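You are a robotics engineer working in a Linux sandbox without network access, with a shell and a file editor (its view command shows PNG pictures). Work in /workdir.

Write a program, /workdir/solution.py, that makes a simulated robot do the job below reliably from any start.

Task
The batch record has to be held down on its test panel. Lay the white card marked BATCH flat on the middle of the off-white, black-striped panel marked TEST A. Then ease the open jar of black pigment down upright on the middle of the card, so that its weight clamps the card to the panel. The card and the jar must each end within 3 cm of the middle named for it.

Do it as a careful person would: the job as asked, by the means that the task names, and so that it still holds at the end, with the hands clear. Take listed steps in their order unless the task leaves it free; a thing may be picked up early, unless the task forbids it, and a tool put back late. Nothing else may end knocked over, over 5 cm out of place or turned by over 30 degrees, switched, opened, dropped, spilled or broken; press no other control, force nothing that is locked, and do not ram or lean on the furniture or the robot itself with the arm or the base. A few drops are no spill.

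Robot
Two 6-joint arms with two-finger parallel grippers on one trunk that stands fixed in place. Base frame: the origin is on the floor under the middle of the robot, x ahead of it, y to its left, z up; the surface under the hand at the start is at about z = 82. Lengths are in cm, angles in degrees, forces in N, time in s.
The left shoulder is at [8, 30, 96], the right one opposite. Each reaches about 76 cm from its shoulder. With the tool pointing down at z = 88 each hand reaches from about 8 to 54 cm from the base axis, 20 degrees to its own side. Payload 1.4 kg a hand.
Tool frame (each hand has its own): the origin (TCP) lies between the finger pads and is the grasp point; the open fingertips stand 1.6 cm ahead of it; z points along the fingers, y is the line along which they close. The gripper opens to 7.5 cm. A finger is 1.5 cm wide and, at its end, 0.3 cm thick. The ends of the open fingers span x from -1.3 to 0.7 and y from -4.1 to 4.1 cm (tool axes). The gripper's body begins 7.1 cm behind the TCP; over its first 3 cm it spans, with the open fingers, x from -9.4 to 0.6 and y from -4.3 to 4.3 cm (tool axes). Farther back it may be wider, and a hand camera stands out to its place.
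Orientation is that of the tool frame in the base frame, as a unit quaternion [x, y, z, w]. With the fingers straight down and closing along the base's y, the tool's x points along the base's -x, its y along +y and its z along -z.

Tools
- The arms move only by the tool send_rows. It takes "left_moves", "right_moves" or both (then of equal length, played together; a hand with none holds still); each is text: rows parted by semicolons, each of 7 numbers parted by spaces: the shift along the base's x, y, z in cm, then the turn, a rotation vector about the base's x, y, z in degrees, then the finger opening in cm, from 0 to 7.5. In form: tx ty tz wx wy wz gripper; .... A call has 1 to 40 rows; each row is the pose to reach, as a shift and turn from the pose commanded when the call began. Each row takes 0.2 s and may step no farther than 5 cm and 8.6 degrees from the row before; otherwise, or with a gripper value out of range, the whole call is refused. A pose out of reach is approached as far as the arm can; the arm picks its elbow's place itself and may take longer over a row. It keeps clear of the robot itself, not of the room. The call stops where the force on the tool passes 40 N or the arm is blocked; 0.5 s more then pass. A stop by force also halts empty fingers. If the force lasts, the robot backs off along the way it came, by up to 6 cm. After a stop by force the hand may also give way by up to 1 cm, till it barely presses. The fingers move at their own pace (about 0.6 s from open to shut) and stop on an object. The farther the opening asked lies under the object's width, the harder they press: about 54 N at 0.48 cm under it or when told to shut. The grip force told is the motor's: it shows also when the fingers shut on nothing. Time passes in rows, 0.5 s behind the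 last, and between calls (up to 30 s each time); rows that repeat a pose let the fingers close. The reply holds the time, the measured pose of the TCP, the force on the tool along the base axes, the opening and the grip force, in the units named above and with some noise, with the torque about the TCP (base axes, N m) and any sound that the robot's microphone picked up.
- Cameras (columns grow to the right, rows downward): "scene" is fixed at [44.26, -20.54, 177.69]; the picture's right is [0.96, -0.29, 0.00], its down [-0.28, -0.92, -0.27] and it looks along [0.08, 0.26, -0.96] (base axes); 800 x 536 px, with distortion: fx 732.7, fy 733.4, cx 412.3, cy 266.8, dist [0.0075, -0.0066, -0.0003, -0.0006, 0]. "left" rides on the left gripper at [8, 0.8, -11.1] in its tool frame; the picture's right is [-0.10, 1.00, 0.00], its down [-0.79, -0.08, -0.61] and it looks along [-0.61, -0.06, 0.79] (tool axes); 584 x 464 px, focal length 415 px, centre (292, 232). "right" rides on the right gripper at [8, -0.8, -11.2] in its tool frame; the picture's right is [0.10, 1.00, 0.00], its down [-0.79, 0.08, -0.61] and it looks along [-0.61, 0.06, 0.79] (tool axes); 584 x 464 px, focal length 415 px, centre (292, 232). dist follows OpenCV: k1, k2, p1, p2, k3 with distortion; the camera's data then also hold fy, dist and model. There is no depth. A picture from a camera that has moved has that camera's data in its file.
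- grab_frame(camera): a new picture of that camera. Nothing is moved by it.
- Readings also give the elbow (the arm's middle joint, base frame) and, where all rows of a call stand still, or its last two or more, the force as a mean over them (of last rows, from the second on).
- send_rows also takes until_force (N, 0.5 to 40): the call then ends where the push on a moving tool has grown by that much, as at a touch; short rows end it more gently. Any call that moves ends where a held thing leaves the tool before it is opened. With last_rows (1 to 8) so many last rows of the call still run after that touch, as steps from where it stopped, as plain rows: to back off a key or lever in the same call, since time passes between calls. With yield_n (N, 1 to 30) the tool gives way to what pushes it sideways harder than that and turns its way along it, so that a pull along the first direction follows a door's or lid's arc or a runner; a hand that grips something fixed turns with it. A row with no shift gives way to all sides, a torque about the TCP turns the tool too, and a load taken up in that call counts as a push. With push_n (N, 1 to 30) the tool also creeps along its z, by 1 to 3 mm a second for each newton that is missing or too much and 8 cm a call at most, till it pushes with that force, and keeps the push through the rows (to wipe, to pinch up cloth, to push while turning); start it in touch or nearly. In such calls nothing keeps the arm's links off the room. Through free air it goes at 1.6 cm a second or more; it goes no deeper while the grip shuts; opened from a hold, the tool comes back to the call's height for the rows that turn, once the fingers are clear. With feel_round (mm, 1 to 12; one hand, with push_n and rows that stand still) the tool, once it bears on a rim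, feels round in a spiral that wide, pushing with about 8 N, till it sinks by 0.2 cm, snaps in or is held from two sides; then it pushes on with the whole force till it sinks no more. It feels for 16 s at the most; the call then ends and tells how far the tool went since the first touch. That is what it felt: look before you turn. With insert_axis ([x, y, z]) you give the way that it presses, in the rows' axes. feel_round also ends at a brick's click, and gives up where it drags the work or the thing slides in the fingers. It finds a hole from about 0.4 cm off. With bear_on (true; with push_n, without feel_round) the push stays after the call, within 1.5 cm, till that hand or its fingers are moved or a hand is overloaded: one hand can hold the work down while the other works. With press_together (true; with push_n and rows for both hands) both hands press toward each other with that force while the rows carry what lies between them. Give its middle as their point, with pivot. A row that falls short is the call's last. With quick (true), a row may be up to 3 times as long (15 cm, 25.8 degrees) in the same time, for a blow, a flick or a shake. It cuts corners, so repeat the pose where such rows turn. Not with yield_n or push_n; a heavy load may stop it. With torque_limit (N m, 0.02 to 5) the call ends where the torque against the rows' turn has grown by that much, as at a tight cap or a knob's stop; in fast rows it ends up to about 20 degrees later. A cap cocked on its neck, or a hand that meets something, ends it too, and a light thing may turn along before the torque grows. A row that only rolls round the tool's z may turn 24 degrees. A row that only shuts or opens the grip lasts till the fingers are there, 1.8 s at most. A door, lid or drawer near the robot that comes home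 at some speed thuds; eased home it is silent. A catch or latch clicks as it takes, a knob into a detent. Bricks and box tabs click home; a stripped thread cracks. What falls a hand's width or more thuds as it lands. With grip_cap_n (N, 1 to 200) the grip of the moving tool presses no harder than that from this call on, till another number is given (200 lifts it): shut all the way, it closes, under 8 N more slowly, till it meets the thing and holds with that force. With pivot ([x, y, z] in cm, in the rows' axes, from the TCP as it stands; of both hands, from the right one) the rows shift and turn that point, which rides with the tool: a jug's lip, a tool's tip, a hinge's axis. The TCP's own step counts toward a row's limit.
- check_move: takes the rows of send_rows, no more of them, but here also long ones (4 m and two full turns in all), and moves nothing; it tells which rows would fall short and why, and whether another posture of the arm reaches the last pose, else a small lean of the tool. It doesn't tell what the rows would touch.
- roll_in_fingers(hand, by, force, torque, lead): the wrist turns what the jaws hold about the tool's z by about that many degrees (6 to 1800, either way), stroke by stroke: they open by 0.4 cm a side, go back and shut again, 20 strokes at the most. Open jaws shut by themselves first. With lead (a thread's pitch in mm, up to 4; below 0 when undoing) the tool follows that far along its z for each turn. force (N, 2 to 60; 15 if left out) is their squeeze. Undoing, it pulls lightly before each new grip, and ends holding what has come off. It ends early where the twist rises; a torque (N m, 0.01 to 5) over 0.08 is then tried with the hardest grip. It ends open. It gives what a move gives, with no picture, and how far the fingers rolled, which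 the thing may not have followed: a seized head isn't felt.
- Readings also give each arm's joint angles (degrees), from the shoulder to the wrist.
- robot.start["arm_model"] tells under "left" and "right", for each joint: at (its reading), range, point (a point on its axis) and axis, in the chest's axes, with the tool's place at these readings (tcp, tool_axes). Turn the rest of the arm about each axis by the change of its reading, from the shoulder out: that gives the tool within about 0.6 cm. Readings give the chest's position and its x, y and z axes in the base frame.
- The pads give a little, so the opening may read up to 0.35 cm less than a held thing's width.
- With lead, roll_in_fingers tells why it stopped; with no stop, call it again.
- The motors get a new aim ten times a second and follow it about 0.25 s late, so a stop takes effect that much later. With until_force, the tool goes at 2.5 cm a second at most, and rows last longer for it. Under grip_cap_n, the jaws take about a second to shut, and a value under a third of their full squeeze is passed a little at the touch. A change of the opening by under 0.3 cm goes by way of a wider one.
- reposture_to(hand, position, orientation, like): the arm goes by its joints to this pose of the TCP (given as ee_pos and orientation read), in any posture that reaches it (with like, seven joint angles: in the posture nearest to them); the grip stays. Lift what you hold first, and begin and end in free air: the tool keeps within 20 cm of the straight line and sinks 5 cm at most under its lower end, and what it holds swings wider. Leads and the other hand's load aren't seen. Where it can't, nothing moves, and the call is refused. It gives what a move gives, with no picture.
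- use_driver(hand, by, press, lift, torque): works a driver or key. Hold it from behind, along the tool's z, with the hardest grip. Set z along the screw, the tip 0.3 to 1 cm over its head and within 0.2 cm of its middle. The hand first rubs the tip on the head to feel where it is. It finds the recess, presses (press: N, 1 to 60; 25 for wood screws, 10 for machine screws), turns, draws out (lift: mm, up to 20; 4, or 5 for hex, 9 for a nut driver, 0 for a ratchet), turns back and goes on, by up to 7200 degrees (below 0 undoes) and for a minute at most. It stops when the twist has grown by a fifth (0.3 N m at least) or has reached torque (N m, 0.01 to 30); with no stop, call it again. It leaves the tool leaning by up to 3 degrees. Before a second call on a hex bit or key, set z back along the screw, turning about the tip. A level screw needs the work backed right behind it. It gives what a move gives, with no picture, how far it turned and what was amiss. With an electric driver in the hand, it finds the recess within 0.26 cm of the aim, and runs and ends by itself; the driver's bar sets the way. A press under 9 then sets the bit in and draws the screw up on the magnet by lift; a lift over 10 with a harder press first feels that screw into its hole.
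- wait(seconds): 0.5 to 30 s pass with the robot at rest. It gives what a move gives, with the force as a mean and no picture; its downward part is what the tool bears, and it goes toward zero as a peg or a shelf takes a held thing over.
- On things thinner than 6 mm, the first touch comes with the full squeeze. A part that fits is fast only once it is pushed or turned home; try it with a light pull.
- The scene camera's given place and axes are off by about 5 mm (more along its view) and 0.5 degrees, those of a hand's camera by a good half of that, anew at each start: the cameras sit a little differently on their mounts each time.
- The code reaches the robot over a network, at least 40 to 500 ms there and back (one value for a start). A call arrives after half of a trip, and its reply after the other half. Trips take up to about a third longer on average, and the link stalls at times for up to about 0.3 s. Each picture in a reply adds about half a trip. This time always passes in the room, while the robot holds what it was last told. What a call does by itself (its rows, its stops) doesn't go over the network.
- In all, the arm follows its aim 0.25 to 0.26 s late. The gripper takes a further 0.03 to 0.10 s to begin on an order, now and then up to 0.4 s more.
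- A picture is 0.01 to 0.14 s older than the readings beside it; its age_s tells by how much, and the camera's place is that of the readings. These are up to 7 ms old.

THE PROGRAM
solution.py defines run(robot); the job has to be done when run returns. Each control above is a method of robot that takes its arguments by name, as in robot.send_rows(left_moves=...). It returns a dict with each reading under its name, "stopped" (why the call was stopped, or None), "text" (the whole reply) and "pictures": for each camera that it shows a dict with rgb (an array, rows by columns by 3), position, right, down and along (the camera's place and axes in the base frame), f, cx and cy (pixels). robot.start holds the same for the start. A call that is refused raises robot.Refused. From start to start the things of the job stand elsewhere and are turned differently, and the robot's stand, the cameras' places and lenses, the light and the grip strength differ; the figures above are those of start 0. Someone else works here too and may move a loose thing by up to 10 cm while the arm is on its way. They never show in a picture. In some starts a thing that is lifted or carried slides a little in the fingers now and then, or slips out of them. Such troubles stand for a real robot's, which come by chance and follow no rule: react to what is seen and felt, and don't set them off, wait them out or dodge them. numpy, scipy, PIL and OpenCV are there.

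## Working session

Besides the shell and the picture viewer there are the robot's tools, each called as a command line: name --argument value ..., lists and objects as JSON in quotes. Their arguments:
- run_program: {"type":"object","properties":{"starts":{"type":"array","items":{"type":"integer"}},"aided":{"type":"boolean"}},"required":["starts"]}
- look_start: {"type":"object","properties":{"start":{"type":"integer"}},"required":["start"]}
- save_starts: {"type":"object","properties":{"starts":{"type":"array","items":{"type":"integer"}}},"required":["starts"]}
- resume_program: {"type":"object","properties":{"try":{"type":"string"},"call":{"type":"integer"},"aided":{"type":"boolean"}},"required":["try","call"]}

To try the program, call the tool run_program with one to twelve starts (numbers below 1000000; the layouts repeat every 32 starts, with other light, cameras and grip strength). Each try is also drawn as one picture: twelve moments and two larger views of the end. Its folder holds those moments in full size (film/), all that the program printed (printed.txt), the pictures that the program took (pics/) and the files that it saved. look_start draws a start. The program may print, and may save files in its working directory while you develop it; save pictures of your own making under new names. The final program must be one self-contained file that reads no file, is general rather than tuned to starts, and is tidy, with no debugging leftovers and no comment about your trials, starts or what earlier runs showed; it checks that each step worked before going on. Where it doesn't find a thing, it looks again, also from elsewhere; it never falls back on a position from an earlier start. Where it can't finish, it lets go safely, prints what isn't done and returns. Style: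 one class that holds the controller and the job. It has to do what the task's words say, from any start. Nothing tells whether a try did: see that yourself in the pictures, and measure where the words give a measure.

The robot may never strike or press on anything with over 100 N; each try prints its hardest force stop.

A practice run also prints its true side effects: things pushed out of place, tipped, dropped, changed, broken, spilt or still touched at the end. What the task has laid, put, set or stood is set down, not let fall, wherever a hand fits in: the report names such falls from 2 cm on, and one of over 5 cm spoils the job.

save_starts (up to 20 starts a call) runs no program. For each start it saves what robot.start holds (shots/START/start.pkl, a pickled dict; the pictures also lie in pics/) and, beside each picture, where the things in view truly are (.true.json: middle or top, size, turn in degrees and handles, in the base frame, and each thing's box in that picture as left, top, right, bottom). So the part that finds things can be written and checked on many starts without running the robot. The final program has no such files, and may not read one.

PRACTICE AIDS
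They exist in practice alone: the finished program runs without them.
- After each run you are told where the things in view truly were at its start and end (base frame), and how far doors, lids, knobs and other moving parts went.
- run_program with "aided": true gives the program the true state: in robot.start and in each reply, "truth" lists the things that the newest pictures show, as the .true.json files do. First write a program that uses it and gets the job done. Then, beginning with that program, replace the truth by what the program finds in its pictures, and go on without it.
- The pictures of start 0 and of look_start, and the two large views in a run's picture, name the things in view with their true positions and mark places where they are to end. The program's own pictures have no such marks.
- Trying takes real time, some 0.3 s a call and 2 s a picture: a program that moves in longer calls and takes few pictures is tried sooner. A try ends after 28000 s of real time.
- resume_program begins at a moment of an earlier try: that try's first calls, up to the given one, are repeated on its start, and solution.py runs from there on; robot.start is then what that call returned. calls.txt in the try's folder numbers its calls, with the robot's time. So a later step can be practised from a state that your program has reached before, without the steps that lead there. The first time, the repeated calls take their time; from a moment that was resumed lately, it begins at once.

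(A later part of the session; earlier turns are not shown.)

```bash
    def plan_standing(self, spot):
        tool = self.standing(self.holder, self.grip, spot)
        if tool is None:
            raise RuntimeError("the jar cannot be stood there from this grip")
        return tool

    def stand_jar(self, spot):
        hand, tool = self.holder, self.plan_standing(spot)
        self.travel(hand, [shifted(tool, 3 * Z)])
        self.touch_down(hand, tool)
        self.leave(spot[2, 3])
        self.set_gap(hand, 7.5, 5)
        self.go(hand, shifted(self.tool(hand), 7 * Z - 2 * tool[:3, 2]))

    def spare_spots(self, near):
        """Spots of bare bench for the jar, out of the way of the work, the nearest to a pose first."""
        spots = [pose([*(place(near) + offset)[:2], BENCH]) for offset in grid(21, 21, 3).reshape(-1, 3)]
        spots.sort(key=lambda spot: apart(spot, near))
        return (spot for spot in spots if spot[0, 3] > self.edge + 6 and apart(spot, self.card) > 11
                and self.distance_to_things(apply(spot, SOLIDS["jar"]), False) > 2)

    def move_jar_aside(self, near):
        for spot in islice(self.spare_spots(near), 8):
            plan = self.plan_jar(spot)
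            if plan:
                self.pick_jar(*plan)
                return self.stand_jar(spot)
        raise RuntimeError("no hand can move the jar")

    # The job.

    def card_is_laid(self):
        if self.card is None or self.panel is None or self.held == "card" or self.face_down:
            return False
        clamped = self.jar is not None and apart(self.jar, self.card) < 3
        return self.card[2, 3] < BENCH + 2 and apart(self.card, self.panel) < TOLERANCE + 0.5 * clamped

    def card_step(self):
        """Bring the card a stage nearer to the middle of the panel."""
        over_panel = abs(apply(inv(self.panel) @ self.card, grid(*CARD[:2] / 2, 0.3))[..., :2]) < PANEL[:2] / 2
        if self.jar[2, 3] > BENCH + 0.1:
            self.move_jar_aside(self.jar_home)
        elif self.card[2, 3] > BENCH + 2:
            self.pinch_card()
            self.lay_card()
        elif over_panel.all(-1).mean() > 0.1 and not self.face_down:
            self.slide_card(self.slides(pose(place(self.panel), self.card[:3, :3]), True))
        elif plan := self.plan_card(self.scoops(self.card)):
            self.scoop_card(*plan)
            self.lay_card()
        else:
            self.slide_card(path for card in self.places_at_edge() for path in self.slides(card, False))

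    def jar_step(self):
        """Stand the jar on the card; if no one hand can, pass it on by way of the middle of the bench."""
        plan = self.plan_jar(self.card)
        if plan is None:
            return self.move_jar_aside(shifted(WORK, -7 * X))
        self.pick_jar(*plan)
        view = self.find_again(self.holder, shifted(self.plan_standing(self.card), 3 * Z), "card")
        self.find_panel(view, self.panel, 16)
        if not self.card_is_laid():
            raise RuntimeError("the card has been moved off the middle of the panel")
        return self.stand_jar(self.card)

    def put_down(self):
        """Set down safely whatever a setback has left in a hand."""
        if self.held == "card":
            self.return_card()
        elif self.held == "jar":
            spots = (spot for spot in self.spare_spots(self.jar_home)
                     if self.standing(self.holder, self.grip, spot) is not None)
            self.stand_jar(next(spots, self.jar))

    def advance(self):
        """Look, and do the next step that is wanting. True when none is."""
        self.put_down()
        self.survey()
        if not self.card_is_laid():
            self.card_step()
        elif apart(self.jar, self.card) > TOLERANCE:
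            self.jar_step()
        else:
            return True
        return False

    def attempt(self, step, *arguments):
        try:
            return step(*arguments)
        except (RuntimeError, self.robot.Refused) as trouble:
            self.setbacks.append(str(trouble))
            print(f"Setback: {trouble}.")
            return False

    def run(self):
        for _ in range(18):
            if self.attempt(self.advance):
                print(f"Done: the card lies {apart(self.card, self.panel):.1f} cm from the panel's middle, "
                      f"the jar {apart(self.jar, self.card):.1f} cm from the card's.")
                return
            if self.setbacks and self.setbacks.count(self.setbacks[-1]) > 3:
                break
        self.attempt(self.put_down)
        for hand in HANDS:
            if hand != self.holder:
                self.attempt(self.park, hand)
        if not self.card_is_laid():
            print("Not done: the card is not seen to lie on the middle of the panel.")
        print("Not done: the jar is not seen to stand on the middle of the card.")


def run(robot):
    BatchJob(robot).run()
EOF
python3 - <<'EOF'
from edit import *
p1, p2 = read()
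p1 = rep(p1, 'from itertools import product\n', 'from itertools import islice, product\n')
p1 = rep(p1, 'from scipy.spatial', 'from numpy.linalg import inv\nfrom scipy.spatial')
p1 = p1.replace('np.linalg.inv(', 'inv(')
p1 = rep(p1, '''JAR_RADIUS, JAR_HEIGHT = 2.75, 4.7
''', '''JAR_RADIUS, JAR_HEIGHT = 2.75, 4.7
TRUNK_FRONT, TRUNK_TOP = 16.0, 85.0
FINGERTIP = 1.6
GRIP_WIDTHS = {"card": (-0.5, 0.6), "jar": (3.8, 5.9)}
TOLERANCE = 2.2  # The 3 cm allowed, less what a measurement may be off by.
''')
p1 = rep(p1, '''def levelled(''', '''def toward(heading):
    return turn(Z, heading) @ X


def around(frame, radius, step):
    return [shifted(frame, radius * toward(heading)) for heading in range(0, 360, step)]


def levelled(''')
p1 = between(p1, 'def jar_points(', '@lru_cache', '')
p1 = rep(p1, 'gap / 2 + 0.3, 1.6))', 'gap / 2 + 0.3, FINGERTIP))')
p1 = rep(p1, '''# Kinematics, in''', '''SOLIDS = {"card": slab(CARD), "panel": slab(PANEL), "carton": slab(CARTON),
          "jar": np.array([JAR_RADIUS * toward(angle) + z * Z for angle in range(0, 360, 30) for z in (0, JAR_HEIGHT)])}
WORK = pose([55, 0, BENCH])  # The middle of the part of the bench that the arms reach; searches begin here.


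# Kinematics, in''')
p1 = rep(p1, '''def hiding(''', '''def along_sight(view, frame, height):
    """The pose at another height that lies on the same line of sight."""
    sight = place(view["pose"]) - place(frame)
    return shifted(frame, sight * (height - frame[2, 3]) / sight[2])


def hiding(''')
p1 = rep(p1, '''    for points in solids:
        outline''', '''    for points in solids:
        if (points - place(view["pose"])).dot(view["pose"][:3, 2]).max() < 1:
            continue
        outline''')
write(p1, p2)
EOF
cd ..; sh dev/build.sh dev/hook.py; python3 --version
cat > dev/tplan.py <<'EOF'
# plan on all known layouts without the robot
from replay import *
import time, re, glob, json
m = load('solution.py'); m._log = lambda *a: None
LAY = {0:(58,7,51.8,-11.4,-17),1:(53,7,40.7,-33.2,149),2:(58,7,41.7,-30.4,-70),3:(53,7,46.5,-6.9,-108),4:(58,7,42.3,4.3,-3),5:(63,2,46.4,-22.4,79),6:(58,12,43.8,-22.6,-81),7:(58,12,40.2,-12.4,29),8:(58,12,50.6,-7,-44),9:(58,7,44.5,-17.3,-15),10:(58,2,49.9,-26.6,164),11:(58,7,48.2,10.5,180),12:(58,7,48.6,-31.6,83),13:(58,12,40.7,-8.1,23),14:(53,7,47,-30.1,-130),15:(63,22,44.2,-14.6,149),16:(53,7,40.4,-20,-26),17:(63,2,57,-27,84),18:(58,12,47.7,-20.6,125),19:(58,12,50.7,-26.8,56),20:(58,2,40.2,-29.1,25),21:(58,2,48.9,-22.7,138)}
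JARS = np.array([(66,-23.7),(69.8,-27.9),(69.4,-19),(73,-23.3),(73.8,-31.8),(70.2,-12.9),(74.7,-17.2),(77.1,-27.2),(78.5,-21.7),(80.2,-31.8),(75.8,-11.4),(80.3,-16.3),(82.3,-10.9)])
ST = pickle.load(open('shots/0/start.pkl','rb'))
def make(cx, cy, px, py, yaw, robot=None):
    job = m.BatchJob(robot or Fake([ST])); sh = np.array([cx-58, cy-7])
    job.card = m.pose([cx,cy,93.7], m.turn(m.Z,-90)); job.carton = m.shifted(job.card, -0.2*m.Z)
    job.panel = m.pose([px,py,82.6], m.turn(m.Z,yaw)); job.jar = job.jar_home = m.pose([*(sh+(65.1,-15.2)),82])
    job.other_jars = np.column_stack([JARS+sh, np.full(len(JARS),82)]); job.edge = cx-25
    return job
if __name__ == '__main__':
  for n, L in LAY.items():
    job = make(*L); t = time.time()
    hand, grip, tools = job.plan_pinch(m.HANDS); job.grip = grip
    out = f"{n:2d} {hand[0]} pinch {m._t(tools[1]).split(']')[1]} sp {job.clearance(tools[1], m.hand_parts(3.5)):.1f} lay{m._t(job.plan_laying(hand)[0]).split(']')[1]}"
    job.card = m.levelled(job.panel @ m.pose((0,0,0), m.turn(m.Z,90)), 82.8)
    hand, tool = job.plan_jar(job.card)
    fp = m.apply(tool, np.vstack(m.hand_parts(7.5)[:2]))
    print(out, f"| {hand[0]} z{tool[2,3]:.1f}{m._t(tool).split(']')[1]} fing {job.distance_to_things(fp, False):.1f} low {fp[:,2].min()-82:.1f} body {job.clearance(tool, m.hand_parts(7.5)[2:], False):.1f} room {job.room(hand, tool):.0f} {time.time()-t:.1f}s")
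EOF
python3 dev/tplan.py
```

```text
Python 3.13.15
 0 r pinch  h75 d-0 r90 sp 0.8 lay h58 d17 r90 | r z84.5 h-6 d51 r0 fing 0.6 low 0.8 body 4.4 room 23 0.4s
 1 r pinch  h75 d-0 r90 sp 0.8 lay h44 d17 r90 | r z84.5 h-6 d59 r0 fing 0.3 low 0.8 body 4.7 room 35 0.5s
 2 r pinch  h75 d-0 r90 sp 0.8 lay h25 d17 r90 | r z84.5 h-6 d51 r0 fing 0.6 low 0.8 body 4.4 room 23 0.4s
 3 r pinch  h90 d-0 r-90 sp 1.0 lay h-18 d17 r-90 | r z84.5 h-6 d59 r0 fing 0.3 low 0.8 body 4.7 room 35 0.5s
 4 r pinch  h75 d-0 r90 sp 0.8 lay h72 d17 r90 | r z84.5 h-6 d51 r0 fing 0.6 low 0.8 body 4.4 room 23 0.4s
 5 r pinch  h75 d-0 r-90 sp 0.8 lay h-26 d17 r-90 | r z84.5 h-6 d43 r0 fing 0.6 low 0.9 body 3.0 room 20 0.3s
 6 r pinch  h60 d-0 r-90 sp 0.7 lay h-21 d17 r-90 | r z84.5 h-6 d47 r0 fing 0.6 low 0.9 body 4.2 room 21 0.3s
 7 r pinch  h60 d-0 r90 sp 0.7 lay h89 d17 r90 | r z84.5 h-6 d47 r0 fing 0.6 low 0.9 body 4.2 room 21 0.3s
 8 r pinch  h75 d-0 r90 sp 0.8 lay h31 d17 r90 | r z84.5 h-6 d47 r0 fing 0.6 low 0.9 body 3.9 room 21 0.3s
 9 r pinch  h75 d-0 r90 sp 0.8 lay h60 d17 r90 | r z84.5 h-6 d51 r0 fing 0.6 low 0.8 body 4.4 room 23 0.4s
10 r pinch  h75 d-0 r90 sp 0.8 lay h59 d17 r90 | r z84.5 h-6 d55 r0 fing 0.4 low 0.8 body 4.6 room 21 0.4s
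11 r pinch  h75 d-0 r90 sp 0.8 lay h75 d17 r90 | r z84.5 h-6 d51 r0 fing 0.6 low 0.8 body 4.4 room 23 0.4s
12 r pinch  h75 d-0 r-90 sp 0.8 lay h-22 d17 r-90 | r z84.5 h-6 d51 r0 fing 0.6 low 0.8 body 4.4 room 23 0.4s
13 r pinch  h75 d-0 r90 sp 0.8 lay h98 d17 r90 | r z84.5 h-6 d47 r0 fing 0.6 low 0.9 body 4.2 room 21 0.3s
14 r pinch  h90 d-0 r-90 sp 1.0 lay h-40 d17 r-90 | r z84.5 h-6 d59 r0 fing 0.3 low 0.8 body 4.7 room 35 0.5s
15 l pinch  h-45 d-0 r-90 sp 0.5 lay h-76 d17 r-90 | l z85.7 h-12 d31 r0 fing 0.4 low 2.3 body 1.6 room 5 0.2s
16 r pinch  h75 d-0 r90 sp 0.8 lay h49 d17 r90 | r z84.5 h-6 d59 r0 fing 0.3 low 0.8 body 4.7 room 35 0.5s
17 r pinch  h75 d-0 r-90 sp 0.8 lay h-21 d17 r-90 | r z84.5 h-6 d43 r0 fing 0.6 low 0.9 body 3.1 room 20 0.3s
18 r pinch  h90 d-0 r90 sp 1.0 lay h35 d17 r90 | r z84.5 h-6 d47 r0 fing 0.6 low 0.9 body 4.2 room 21 0.4s
19 r pinch  h90 d-0 r-90 sp 1.0 lay h-34 d17 r-90 | r z84.5 h-6 d47 r0 fing 0.6 low 0.9 body 4.2 room 21 0.4s
20 l pinch  h-75 d-0 r90 sp 0.8 lay h-50 d17 r90 | r z84.5 h-6 d55 r0 fing 0.4 low 0.8 body 4.6 room 21 0.4s
21 r pinch  h75 d-0 r90 sp 0.8 lay h33 d17 r90 | r z84.5 h-6 d55 r0 fing 0.4 low 0.8 body 4.6 room 21 0.4s
```

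```bash
cd /workdir && cat dev/part1.py
```

```text
"""Lay the BATCH card on the TEST A panel, then stand the jar of black pigment on the card.

All places are kept in the base frame as the scene camera sees it. The arms' readings are tied to that
frame by matching the bench's grain between a hand camera and the scene camera.
"""
from functools import lru_cache
from itertools import islice, product

import cv2
import numpy as np
from numpy.linalg import inv
from scipy.spatial.transform import Rotation

X, Y, Z = np.eye(3)
HANDS = {"left": 1, "right": -1}
JOINTS = [0, 1, 3, 4, 5, 6]

# Sizes in cm.
BENCH = 82.0
CARD = np.array([12.7, 7.6, 0.2])
PANEL = np.array([10.0, 14.0, 0.6])
CARTON = np.array([7.5, 5.5, 11.5])
JAR_RADIUS, JAR_HEIGHT = 2.75, 4.7
TRUNK_FRONT, TRUNK_TOP = 16.0, 85.0
FINGERTIP = 1.6
GRIP_WIDTHS = {"card": (-0.5, 0.6), "jar": (3.8, 5.9)}
TOLERANCE = 2.2  # The 3 cm allowed, less what a measurement may be off by.

# Strokes of the printed letters, each in a box of 10 by 10.
GLYPHS = {
    "A": [[(0, 0), (5, 10), (10, 0)], [(2, 3), (8, 3)]],
    "B": [[(0, 5), (7, 5), (10, 4), (10, 1), (7, 0), (0, 0), (0, 10), (7, 10), (9, 9), (9, 6), (7, 5)]],
    "C": [[(10, 8), (7, 10), (3, 10), (0, 7), (0, 3), (3, 0), (7, 0), (10, 2)]],
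    "E": [[(10, 10), (0, 10), (0, 0), (10, 0)], [(0, 5), (9, 5)]],
    "H": [[(0, 0), (0, 10)], [(10, 0), (10, 10)], [(0, 5), (10, 5)]],
    "S": [[(10, 8), (7, 10), (3, 10), (0, 8), (2, 6), (8, 4), (10, 2), (7, 0), (3, 0), (0, 2)]],
    "T": [[(0, 10), (10, 10)], [(5, 10), (5, 0)]],
}


# Geometry. Poses are 4 x 4 matrices; a flat thing's pose lies in the middle of its top face.

def unit(vectors):
    return vectors / (np.linalg.norm(vectors, axis=-1, keepdims=True) + 1e-12)


def turn(axis, degrees):
    return cv2.Rodrigues(np.radians(degrees) * np.asarray(axis, float))[0]


def pose(position, axes=np.eye(3)):
    result = np.eye(4)
    result[:3, :3], result[:3, 3] = axes, position
    return result


def place(frame):
    return frame[:3, 3].copy()


def shifted(frame, by):
    return pose(place(frame) + by, frame[:3, :3])


def apply(frame, points):
    return np.asarray(points) @ frame[:3, :3].T + frame[:3, 3]


def apart(one, other):
    """Level distance between two poses."""
    return np.linalg.norm(one[:2, 3] - other[:2, 3])


def bearing(vector):
    return np.degrees(np.arctan2(vector[1], vector[0]))


def toward(heading):
    return turn(Z, heading) @ X


def around(frame, radius, step):
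    return [shifted(frame, radius * toward(heading)) for heading in range(0, 360, step)]


def levelled(frame, height):
    return pose([*frame[:2, 3], height], turn(Z, bearing(frame[:3, 0])))


def aim(heading, dip, roll=0):
    """Tool axes for fingers that point along a heading and dip below the level."""
    return turn(Z, heading) @ turn(Y, dip + 90) @ turn(Z, roll)


def difference(start, end):
    """Shift (cm) and rotation vector (degrees) from one pose to another, as six numbers."""
    spin = Rotation.from_matrix(end[:3, :3] @ start[:3, :3].T).as_rotvec(degrees=True)
    return np.concatenate([place(end) - place(start), spin])


def changed(frame, change):
    return pose(place(frame) + change[:3], turn(change[3:], 1) @ frame[:3, :3])


def line(start, end, step=3.0, swing=7.0):
    """Evenly spaced poses from just after the start to the end."""
    change = difference(start, end)
    count = int(max(np.linalg.norm(change[:3]) / step, np.linalg.norm(change[3:]) / swing)) + 1
    return [changed(start, change * (k + 1) / count) for k in range(count)]


def wedge(back, front):
    """Points through the solid between two rectangles, each given as (x0, x1, y0, y1, z)."""
    return np.array([(x, y, z) for x0, x1, y0, y1, z in np.linspace(back, front, 5)
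                     for x in np.linspace(x0, x1, 5) for y in np.linspace(y0, y1, 3)])


def slab(size):
    sides = (-size[0] / 2, size[0] / 2, -size[1] / 2, size[1] / 2)
    return wedge((*sides, -size[2]), (*sides, 0))


def slab_distance(frame, size, points):
    beyond = abs(apply(inv(frame), points) + Z * size[2] / 2) - size / 2
    return np.linalg.norm(np.maximum(beyond, 0), axis=-1) + np.minimum(beyond.max(-1), 0)


@lru_cache(maxsize=None)
def hand_parts(gap):
    """The two fingers, their rail, the wrist and the camera on its stalk, in the tool frame."""
    finger = wedge((-8, 0.7, gap / 2, gap / 2 + 2.6, -6.5), (-0.7, 0.7, gap / 2, gap / 2 + 0.3, FINGERTIP))
    return [finger, finger * (1, -1, 1),
            wedge((-9.4, 0.7, -4.6, 4.6, -9.3), (-9.4, 0.7, -4.4, 4.4, -7)),
            wedge((-9.5, -1, -3.5, 3.5, -24), (-9.5, -1, -3.5, 3.5, -9.3)),
            wedge((-1, 10.3, -2, 2, -13.3), (-1, 9.3, -2, 2, -11.4))]


SOLIDS = {"card": slab(CARD), "panel": slab(PANEL), "carton": slab(CARTON),
          "jar": np.array([JAR_RADIUS * toward(angle) + z * Z for angle in range(0, 360, 30) for z in (0, JAR_HEIGHT)])}
WORK = pose([55, 0, BENCH])  # The middle of the part of the bench that the arms reach; searches begin here.


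# Kinematics, in the chest's frame.

def posture(model, angles):
    """The tool's pose and a point of each joint, for six joint angles."""
    frame, points = np.eye(4), []
    for joint, angle in zip(JOINTS, angles):
        point = np.array(model["point"][joint])
        spin = turn(model["axis"][joint], angle - model["at"][joint])
        frame = frame @ pose(point - spin @ point, spin)
        points.append(apply(frame, point))
    return frame @ pose(model["tcp"], np.transpose(model["tool_axes"])), np.array(points)


def joint_angles(model, poses):
    """Joint angles for many tool poses, and how many degrees each keeps from the arm's limits."""
    point, axis, at, limits = (np.array(model[key])[JOINTS] for key in ("point", "axis", "at", "range"))
    rest = pose(model["tcp"], np.transpose(model["tool_axes"]))
    poses = np.concatenate([[rest], poses])
    centre = point[5] + axis[5] * (axis[5] @ (point[4] - point[5]))
    wrist = poses[:, :3] @ np.linalg.solve(rest, np.append(centre, 1)) - point[0]
    fingers, ahead = poses[:, :3, 2], unit(wrist * (1, 1, 0))
    side = np.cross(Z, ahead)
    hinge = unit(np.cross(side, fingers))
    # Three joints turn in one upright plane, whose points are written as complex numbers.
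    plane = ahead + 1j * Z
    flat = (np.vstack([point[1:4], centre]) - point[0]) @ plane[0]
    upper, lower, link = np.diff(flat)
    slope = np.angle((fingers * plane).sum(1))
    span = (wrist * plane).sum(1) - link * np.exp(1j * (slope - slope[0])) - flat[0]
    cosine = (abs(span) ** 2 + abs(upper) ** 2 - abs(lower) ** 2) / (2 * abs(span) * abs(upper))
    elbow = abs(upper) * np.exp(1j * (np.angle(span) + np.arccos(np.clip(cosine, -1, 1))))
    raw = np.degrees(np.column_stack([
        np.arctan2(ahead[:, 1], ahead[:, 0]), -np.angle(elbow), np.angle(elbow / (span - elbow)),
        np.angle(span - elbow) - slope, -np.arcsin(np.clip((fingers * side).sum(1), -1, 1)),
        np.arctan2(-(hinge * poses[:, :3, 1]).sum(1), (hinge * poses[:, :3, 0]).sum(1))]))
    signs = np.sign((axis * [Z, side[0], side[0], side[0], hinge[0], fingers[0]]).sum(1))
    middle = limits.mean(1)
    angles = (at + signs * (raw - raw[0]) - middle + 180) % 360 - 180 + middle
    room = np.minimum(angles - limits[:, 0], limits[:, 1] - angles).min(1)
    room = np.minimum(room, 8 * (abs(upper) + abs(lower) - abs(span)))
    return angles[1:], room[1:]


# Vision. A view is a picture with its camera; its "open" mask tells which pixels nothing hides.

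def view_of(picture):
    axes = np.column_stack([picture["right"], picture["down"], picture["along"]])
    lens = np.array([[picture["f"], 0, picture["cx"] - 0.5],
                     [0, picture.get("fy", picture["f"]), picture["cy"] - 0.5], [0, 0, 1]])
    rgb = np.asarray(picture["rgb"], np.float32)
    return {"pose": pose(picture["position"], Rotation.from_matrix(axes).as_matrix()), "lens": lens,
            "dist": np.asarray(picture.get("dist", np.zeros(5)), float),
            "rgb": rgb, "grey": rgb.mean(2), "open": np.ones(rgb.shape[:2], np.float32)}


def project(view, points):
    local = apply(inv(view["pose"]), points)
    x, y = (np.clip(local[..., k] / np.maximum(local[..., 2], 1e-3), -1.5, 1.5) for k in (0, 1))
    k1, k2, p1, p2, k3 = view["dist"]
    r = x * x + y * y
    gain = 1 + r * (k1 + r * (k2 + r * k3)) + 2 * (p1 * y + p2 * x)
    return np.stack([x * gain + p2 * r, y * gain + p1 * r], -1) * view["lens"].diagonal()[:2] + view["lens"][:2, 2]


def along_sight(view, frame, height):
    """The pose at another height that lies on the same line of sight."""
    sight = place(view["pose"]) - place(frame)
    return shifted(frame, sight * (height - frame[2, 3]) / sight[2])


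def hiding(view, solids, margin=0):
    """The view without what these convex solids hide, and a margin of pixels round them."""
    mask = view["open"].copy()
    for points in solids:
        if (points - place(view["pose"])).dot(view["pose"][:3, 2]).max() < 1:
            continue
        outline = cv2.convexHull(np.round(project(view, points)).astype(np.int32))
        cv2.fillConvexPoly(mask, outline, 0)
        cv2.polylines(mask, [outline], True, 0, 2 * margin + 1)
    return {**view, "open": mask}


def unhidden(view):
    return {**view, "open": np.ones_like(view["open"])}


def sample(image, pixels):
    return cv2.remap(image, pixels.astype(np.float32), None, cv2.INTER_LINEAR)


def in_sight(view, points):
    return sample(view["open"], project(view, points)) > 0.99


def blur(image, sigma):
    return cv2.GaussianBlur(image, (0, 0), sigma)


def softened(view, point, step):
    """The grey picture, blurred to suit samples that lie a step apart near this point."""
    return blur(view["grey"], 0.8 * step * view["lens"][0, 0] / np.linalg.norm(place(view["pose"]) - point))


def grid(half_x, half_y, step):
    x, y = np.meshgrid(*(np.arange(-round(half / step), round(half / step) + 1) * step for half in (half_x, half_y)))
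    return np.stack([x, y, np.zeros_like(x)], -1)


def peaks(score, count, spacing):
    score = score.copy()
    for _ in range(count):
        lowest, value, _, (column, row) = cv2.minMaxLoc(score)
        yield value, row, column
        cv2.circle(score, (column, row), int(spacing), lowest, -1)


@lru_cache(maxsize=None)
def artwork(name, step):
    """Points on the face of the card or of a panel, and how light it is at each."""
    size = PANEL if name.startswith("TEST") else CARD
    border = -0.4 if name == "BATCH" else 0.8
    points = grid(size[0] / 2 + border, size[1] / 2 + border, step)
    canvas = np.full((1001, 1001), 0.4, np.float32)

    def dots(corners):
        return [np.round(np.array(corners) * 50 + 500).astype(np.int32)]

    def band(half, low, high, shade):
        cv2.fillPoly(canvas, dots([(-half, low), (half, low), (half, high), (-half, high)]), shade)

    def write(word, edges, low, high, stroke):
        for letter, (left, right) in zip(word, edges):
            for part in GLYPHS[letter]:
                corners = np.array(part) / 10 * (right - left, high - low) + (left, low)
                cv2.polylines(canvas, dots(corners), False, 0.15, stroke)

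    band(size[0] / 2, -size[1] / 2, size[1] / 2, 1.0)
    if name == "BATCH":
        write(name, [(-2.7, -1.92), (-1.55, -0.68), (-0.5, 0.28), (0.58, 1.45), (1.88, 2.66)], 1.65, 2.62, 11)
        for y in np.linspace(-2.47, 0.88, 5):
            band(5.6, y - 0.02, y + 0.02, 0.55)
    elif size is PANEL:
        last = (-0.85, -0.13) if name.endswith("A") else (-0.75, -0.2)
        write("TEST" + name[-1], [(-4.14, -3.48), (-3.25, -2.7), (-2.5, -1.92), (-1.75, -1.1), last], -6.25, -5.42, 5)
        band(4.38, 1.3, 2.42, 0.1)
    return points, sample(blur(canvas, 50 * step), points[..., :2] * 50 + 500)


def detail(shades, weight, sigma):
    """A pattern without the slow changes that light and shadow make, as a vector of unit length."""
    weight = weight.astype(np.float32)
    level = blur(shades * weight, sigma) / (blur(weight, sigma) + 1e-6)
    return unit((weight * (shades / (level + 1e-3) - 1)).ravel())


def fit_sheet(view, name, guess, freedom=3):
    """A sheet's likeness and refined pose. Freedom 3 keeps it in its plane, 4 frees its height too."""
    def moved(change):
        x, y, yaw, z = np.pad(change, (0, 4 - freedom))
        return guess @ pose([x, y, z], turn(Z, 10 * yaw))

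    def seen(change):
        return detail(sample(grey, project(view, apply(moved(change), points))), weight, sigma)

    sigma = 4 if name == "BATCH" else 8
    for step in (0.3, 0.15):
        points, face = artwork(name, step)
        grey, weight = softened(view, place(guess), step), in_sight(view, apply(guess, points))
        if weight[face < 0.8].mean() < 0.45:
            return 0.0, guess
        wanted, total = detail(face, weight, sigma), np.zeros(freedom)
        for _ in range(15):
            slopes = np.array([seen(total + d) - seen(total - d) for d in 0.05 * np.eye(freedom)]) * 10
            update = np.linalg.solve(slopes @ slopes.T + 1e-4 * np.eye(freedom), slopes @ (wanted - seen(total)))
            total += update / max(1, abs(update).max())
            if abs(update).max() < 0.01:
                break
        score, guess = seen(total) @ wanted, moved(total)
    return score, guess


def search_sheet(view, name, plane, reach, freedom=3):
    """The best few fits of a sheet that lies about in a pose's plane, within reach of it."""
    step, found = 0.3, []
    wanted, usual = artwork(name, step)[1], np.median(view["grey"])
    field = grid(reach + 9, reach + 9, step)
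    flat = sample(softened(view, place(plane), step), project(view, apply(plane, field)))
    flat[~in_sight(view, apply(plane, field))] = usual
    if name == "BATCH":
        paper = np.maximum(cv2.morphologyEx(flat, cv2.MORPH_CLOSE, np.ones((7, 7))), usual)
        flat, wanted = 200 * flat / paper, wanted[1:-1, 1:-1]
    for yaw in range(0, 360, 8):
        turned = cv2.warpAffine(flat, cv2.getRotationMatrix2D((len(flat) // 2,) * 2, yaw, 1), flat.shape)
        score = cv2.matchTemplate(turned, wanted, cv2.TM_CCOEFF_NORMED)
        score *= cv2.matchTemplate(turned, wanted, cv2.TM_CCOEFF) > 30 * wanted.var() * wanted.size
        for value, row, column in peaks(score, 3, 4 / step):
            spot = field[row + wanted.shape[0] // 2, column + wanted.shape[1] // 2]
            found.append((value, plane @ pose(turn(Z, yaw) @ spot, turn(Z, yaw))))
    kept = [plane]
    for _, frame in sorted(found, key=lambda item: -item[0]):
        if len(kept) < 7 and all(np.linalg.norm(apply(frame, 4 * Y) - apply(other, 4 * Y)) > 2.5 for other in kept[1:]):
            kept.append(frame)
    return sorted((fit_sheet(view, name, frame, freedom) for frame in kept), key=lambda item: -item[0])


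def letter_lead(view, panel):
    """How much more a panel's last letter looks like an A than like a B."""
    points, wanted = artwork("TEST A", 0.08)
    shades = sample(view["grey"], project(view, apply(panel, points)))
    text = abs(points[..., 1] + 5.83) < 0.7
    word, letter = text & (abs(points[..., 0] + 2.7) < 1.7), text & (abs(points[..., 0] + 0.35) < 0.65)
    shades = max((np.roll(shades, by, (0, 1)) for by in product(range(-3, 4), repeat=2)),
                 key=lambda rolled: detail(rolled, word, 8) @ detail(wanted, word, 8))
    a, b = (unit(shades[letter] - shades[letter].mean()) @ unit(face[letter] - face[letter].mean())
            for face in (wanted, artwork("TEST B", 0.08)[1]))
    return a - b


def search_jars(view, plane, reach):
    """The upright jars on a pose's plane, within reach of it, darkest first: each one's foot and its pigment's colour."""
    step, height = 0.125, 3.1
    points = apply(plane, grid(reach, reach, step))
    rgb = sample(view["rgb"], project(view, points + height * Z))
    flat = np.sqrt(blur(rgb, 1.0))
    slope = cv2.Sobel(flat, cv2.CV_32F, 1, 0) + 1j * cv2.Sobel(flat, cv2.CV_32F, 0, 1)
    # Doubled angles make edges count alike from dark to light and from light to dark.
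    edges = (slope ** 2).sum(2) / ((abs(slope) ** 2).sum(2) + 3)
    offset = grid(2.8, 2.8, step) @ [1, 1j, 0]
    ring, disc = (abs(offset) > 1.7) & (abs(offset) < 2.8), abs(offset) < 1.1
    kernel = ring * np.exp(2j * np.angle(offset)) / ring.sum()
    roundness = cv2.filter2D(edges.real, -1, kernel.real) + cv2.filter2D(edges.imag, -1, kernel.imag)
    colour = cv2.filter2D(rgb, -1, disc / disc.sum())
    found = peaks(roundness * in_sight(view, points + height * Z), 60, 4.3 / step)
    jars = [(points[row, column], colour[row, column]) for value, row, column in found if value > 0.42]
    return sorted(jars, key=lambda jar: jar[1].max())


def grain(view, points, step):
    """The bench's pattern at a grid of points, whatever the light's level, and where it is well in sight."""
    flat = np.log(blur(sample(view["grey"], project(view, points)), 0.15 / step) + 15)
    seen = in_sight(view, points) & (unit(points - place(view["pose"]))[..., 2] < -0.3)
    weight = cv2.erode(seen.astype(np.float32), np.ones((5, 5)))
    return weight * (flat - blur(flat * weight, 1.0 / step) / (blur(weight, 1.0 / step) + 1e-6)), weight


def bench_edge(view):
    """The x of the bench's front edge: the line at which its coarse grain begins."""
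    step = 0.125
    points = grid(16, 30, step) + [33, 0, BENCH]
    pattern, seen = grain(view, points, step)
    coarseness = np.ma.median(np.ma.array(abs(pattern[6:] - pattern[:-6]), mask=seen[6:] * seen[:-6] == 0), 0)
    rise = np.convolve(np.log(coarseness.filled(coarseness.mean()) + 0.03), np.repeat([1, -1], 16), "valid")
    return points[0, rise.argmax() + 16, 0]


def match_grain(view, scene, reach):
    """Places on the bench in the scene picture, and the pixels of a hand's view that show the same grain."""
    step, half = 0.125, 18
    eye, along = place(view["pose"]), view["pose"][:3, 2]
    centre = eye + along * min((eye[2] - BENCH) / max(-along[2], 0.6), 40)
    points = grid(32, 32, step) + [centre[0], centre[1], BENCH]
    (near, near_open), (far, far_open) = grain(view, points, step), grain(scene, points, step)
    usable = cv2.blur(near_open * far_open, (2 * half + 1,) * 2) > 0.8
    edge, places, pixels = half + reach, [], []
    for row, column in product(range(edge, len(near) - edge, 13), repeat=2):
        if not usable[row, column]:
            continue
        score = cv2.matchTemplate(far[row - edge:row + edge + 1, column - edge:column + edge + 1],
                                  near[row - half:row + half + 1, column - half:column + half + 1],
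                                  cv2.TM_CCOEFF_NORMED)
        _, best, _, (u, v) = cv2.minMaxLoc(score)
        if best > 0.55 and min(u, v) > 0 and max(u, v) < 2 * reach:
            du, dv = ((c - a) / (4 * b - 2 * (a + c) + 1e-6)
                      for a, b, c in (score[v, u - 1:u + 2], score[v - 1:v + 2, u]))
            places.append(points[row, column] + step * np.array([u + du - reach, v + dv - reach, 0]))
            pixels.append(project(view, points[row, column]))
    return np.array(places), np.array(pixels)


def register(view, scene):
    """A hand camera's true pose, from the bench's grain, or None where too little of it matches."""
    for reach, needed in ((48, 7), (12, 12), (5, 25)):
        places, pixels = match_grain(view, scene, reach)
        if len(places) < needed:
            return None
        warp, agree = cv2.findHomography(pixels, places[:, :2], cv2.RANSAC, 0.1 + reach * 0.006)
        if warp is None or agree.sum() < needed:
            return None
        agree, inverse = agree.ravel() > 0, inv(view["pose"])
        _, spin, shift = cv2.solvePnP(places[agree], pixels[agree], view["lens"], view["dist"],
                                      cv2.Rodrigues(inverse[:3, :3].copy())[0], inverse[:3, 3:].copy(), True)
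        view = {**view, "pose": inv(pose(shift.ravel(), cv2.Rodrigues(spin)[0]))}
    return view["pose"]
```

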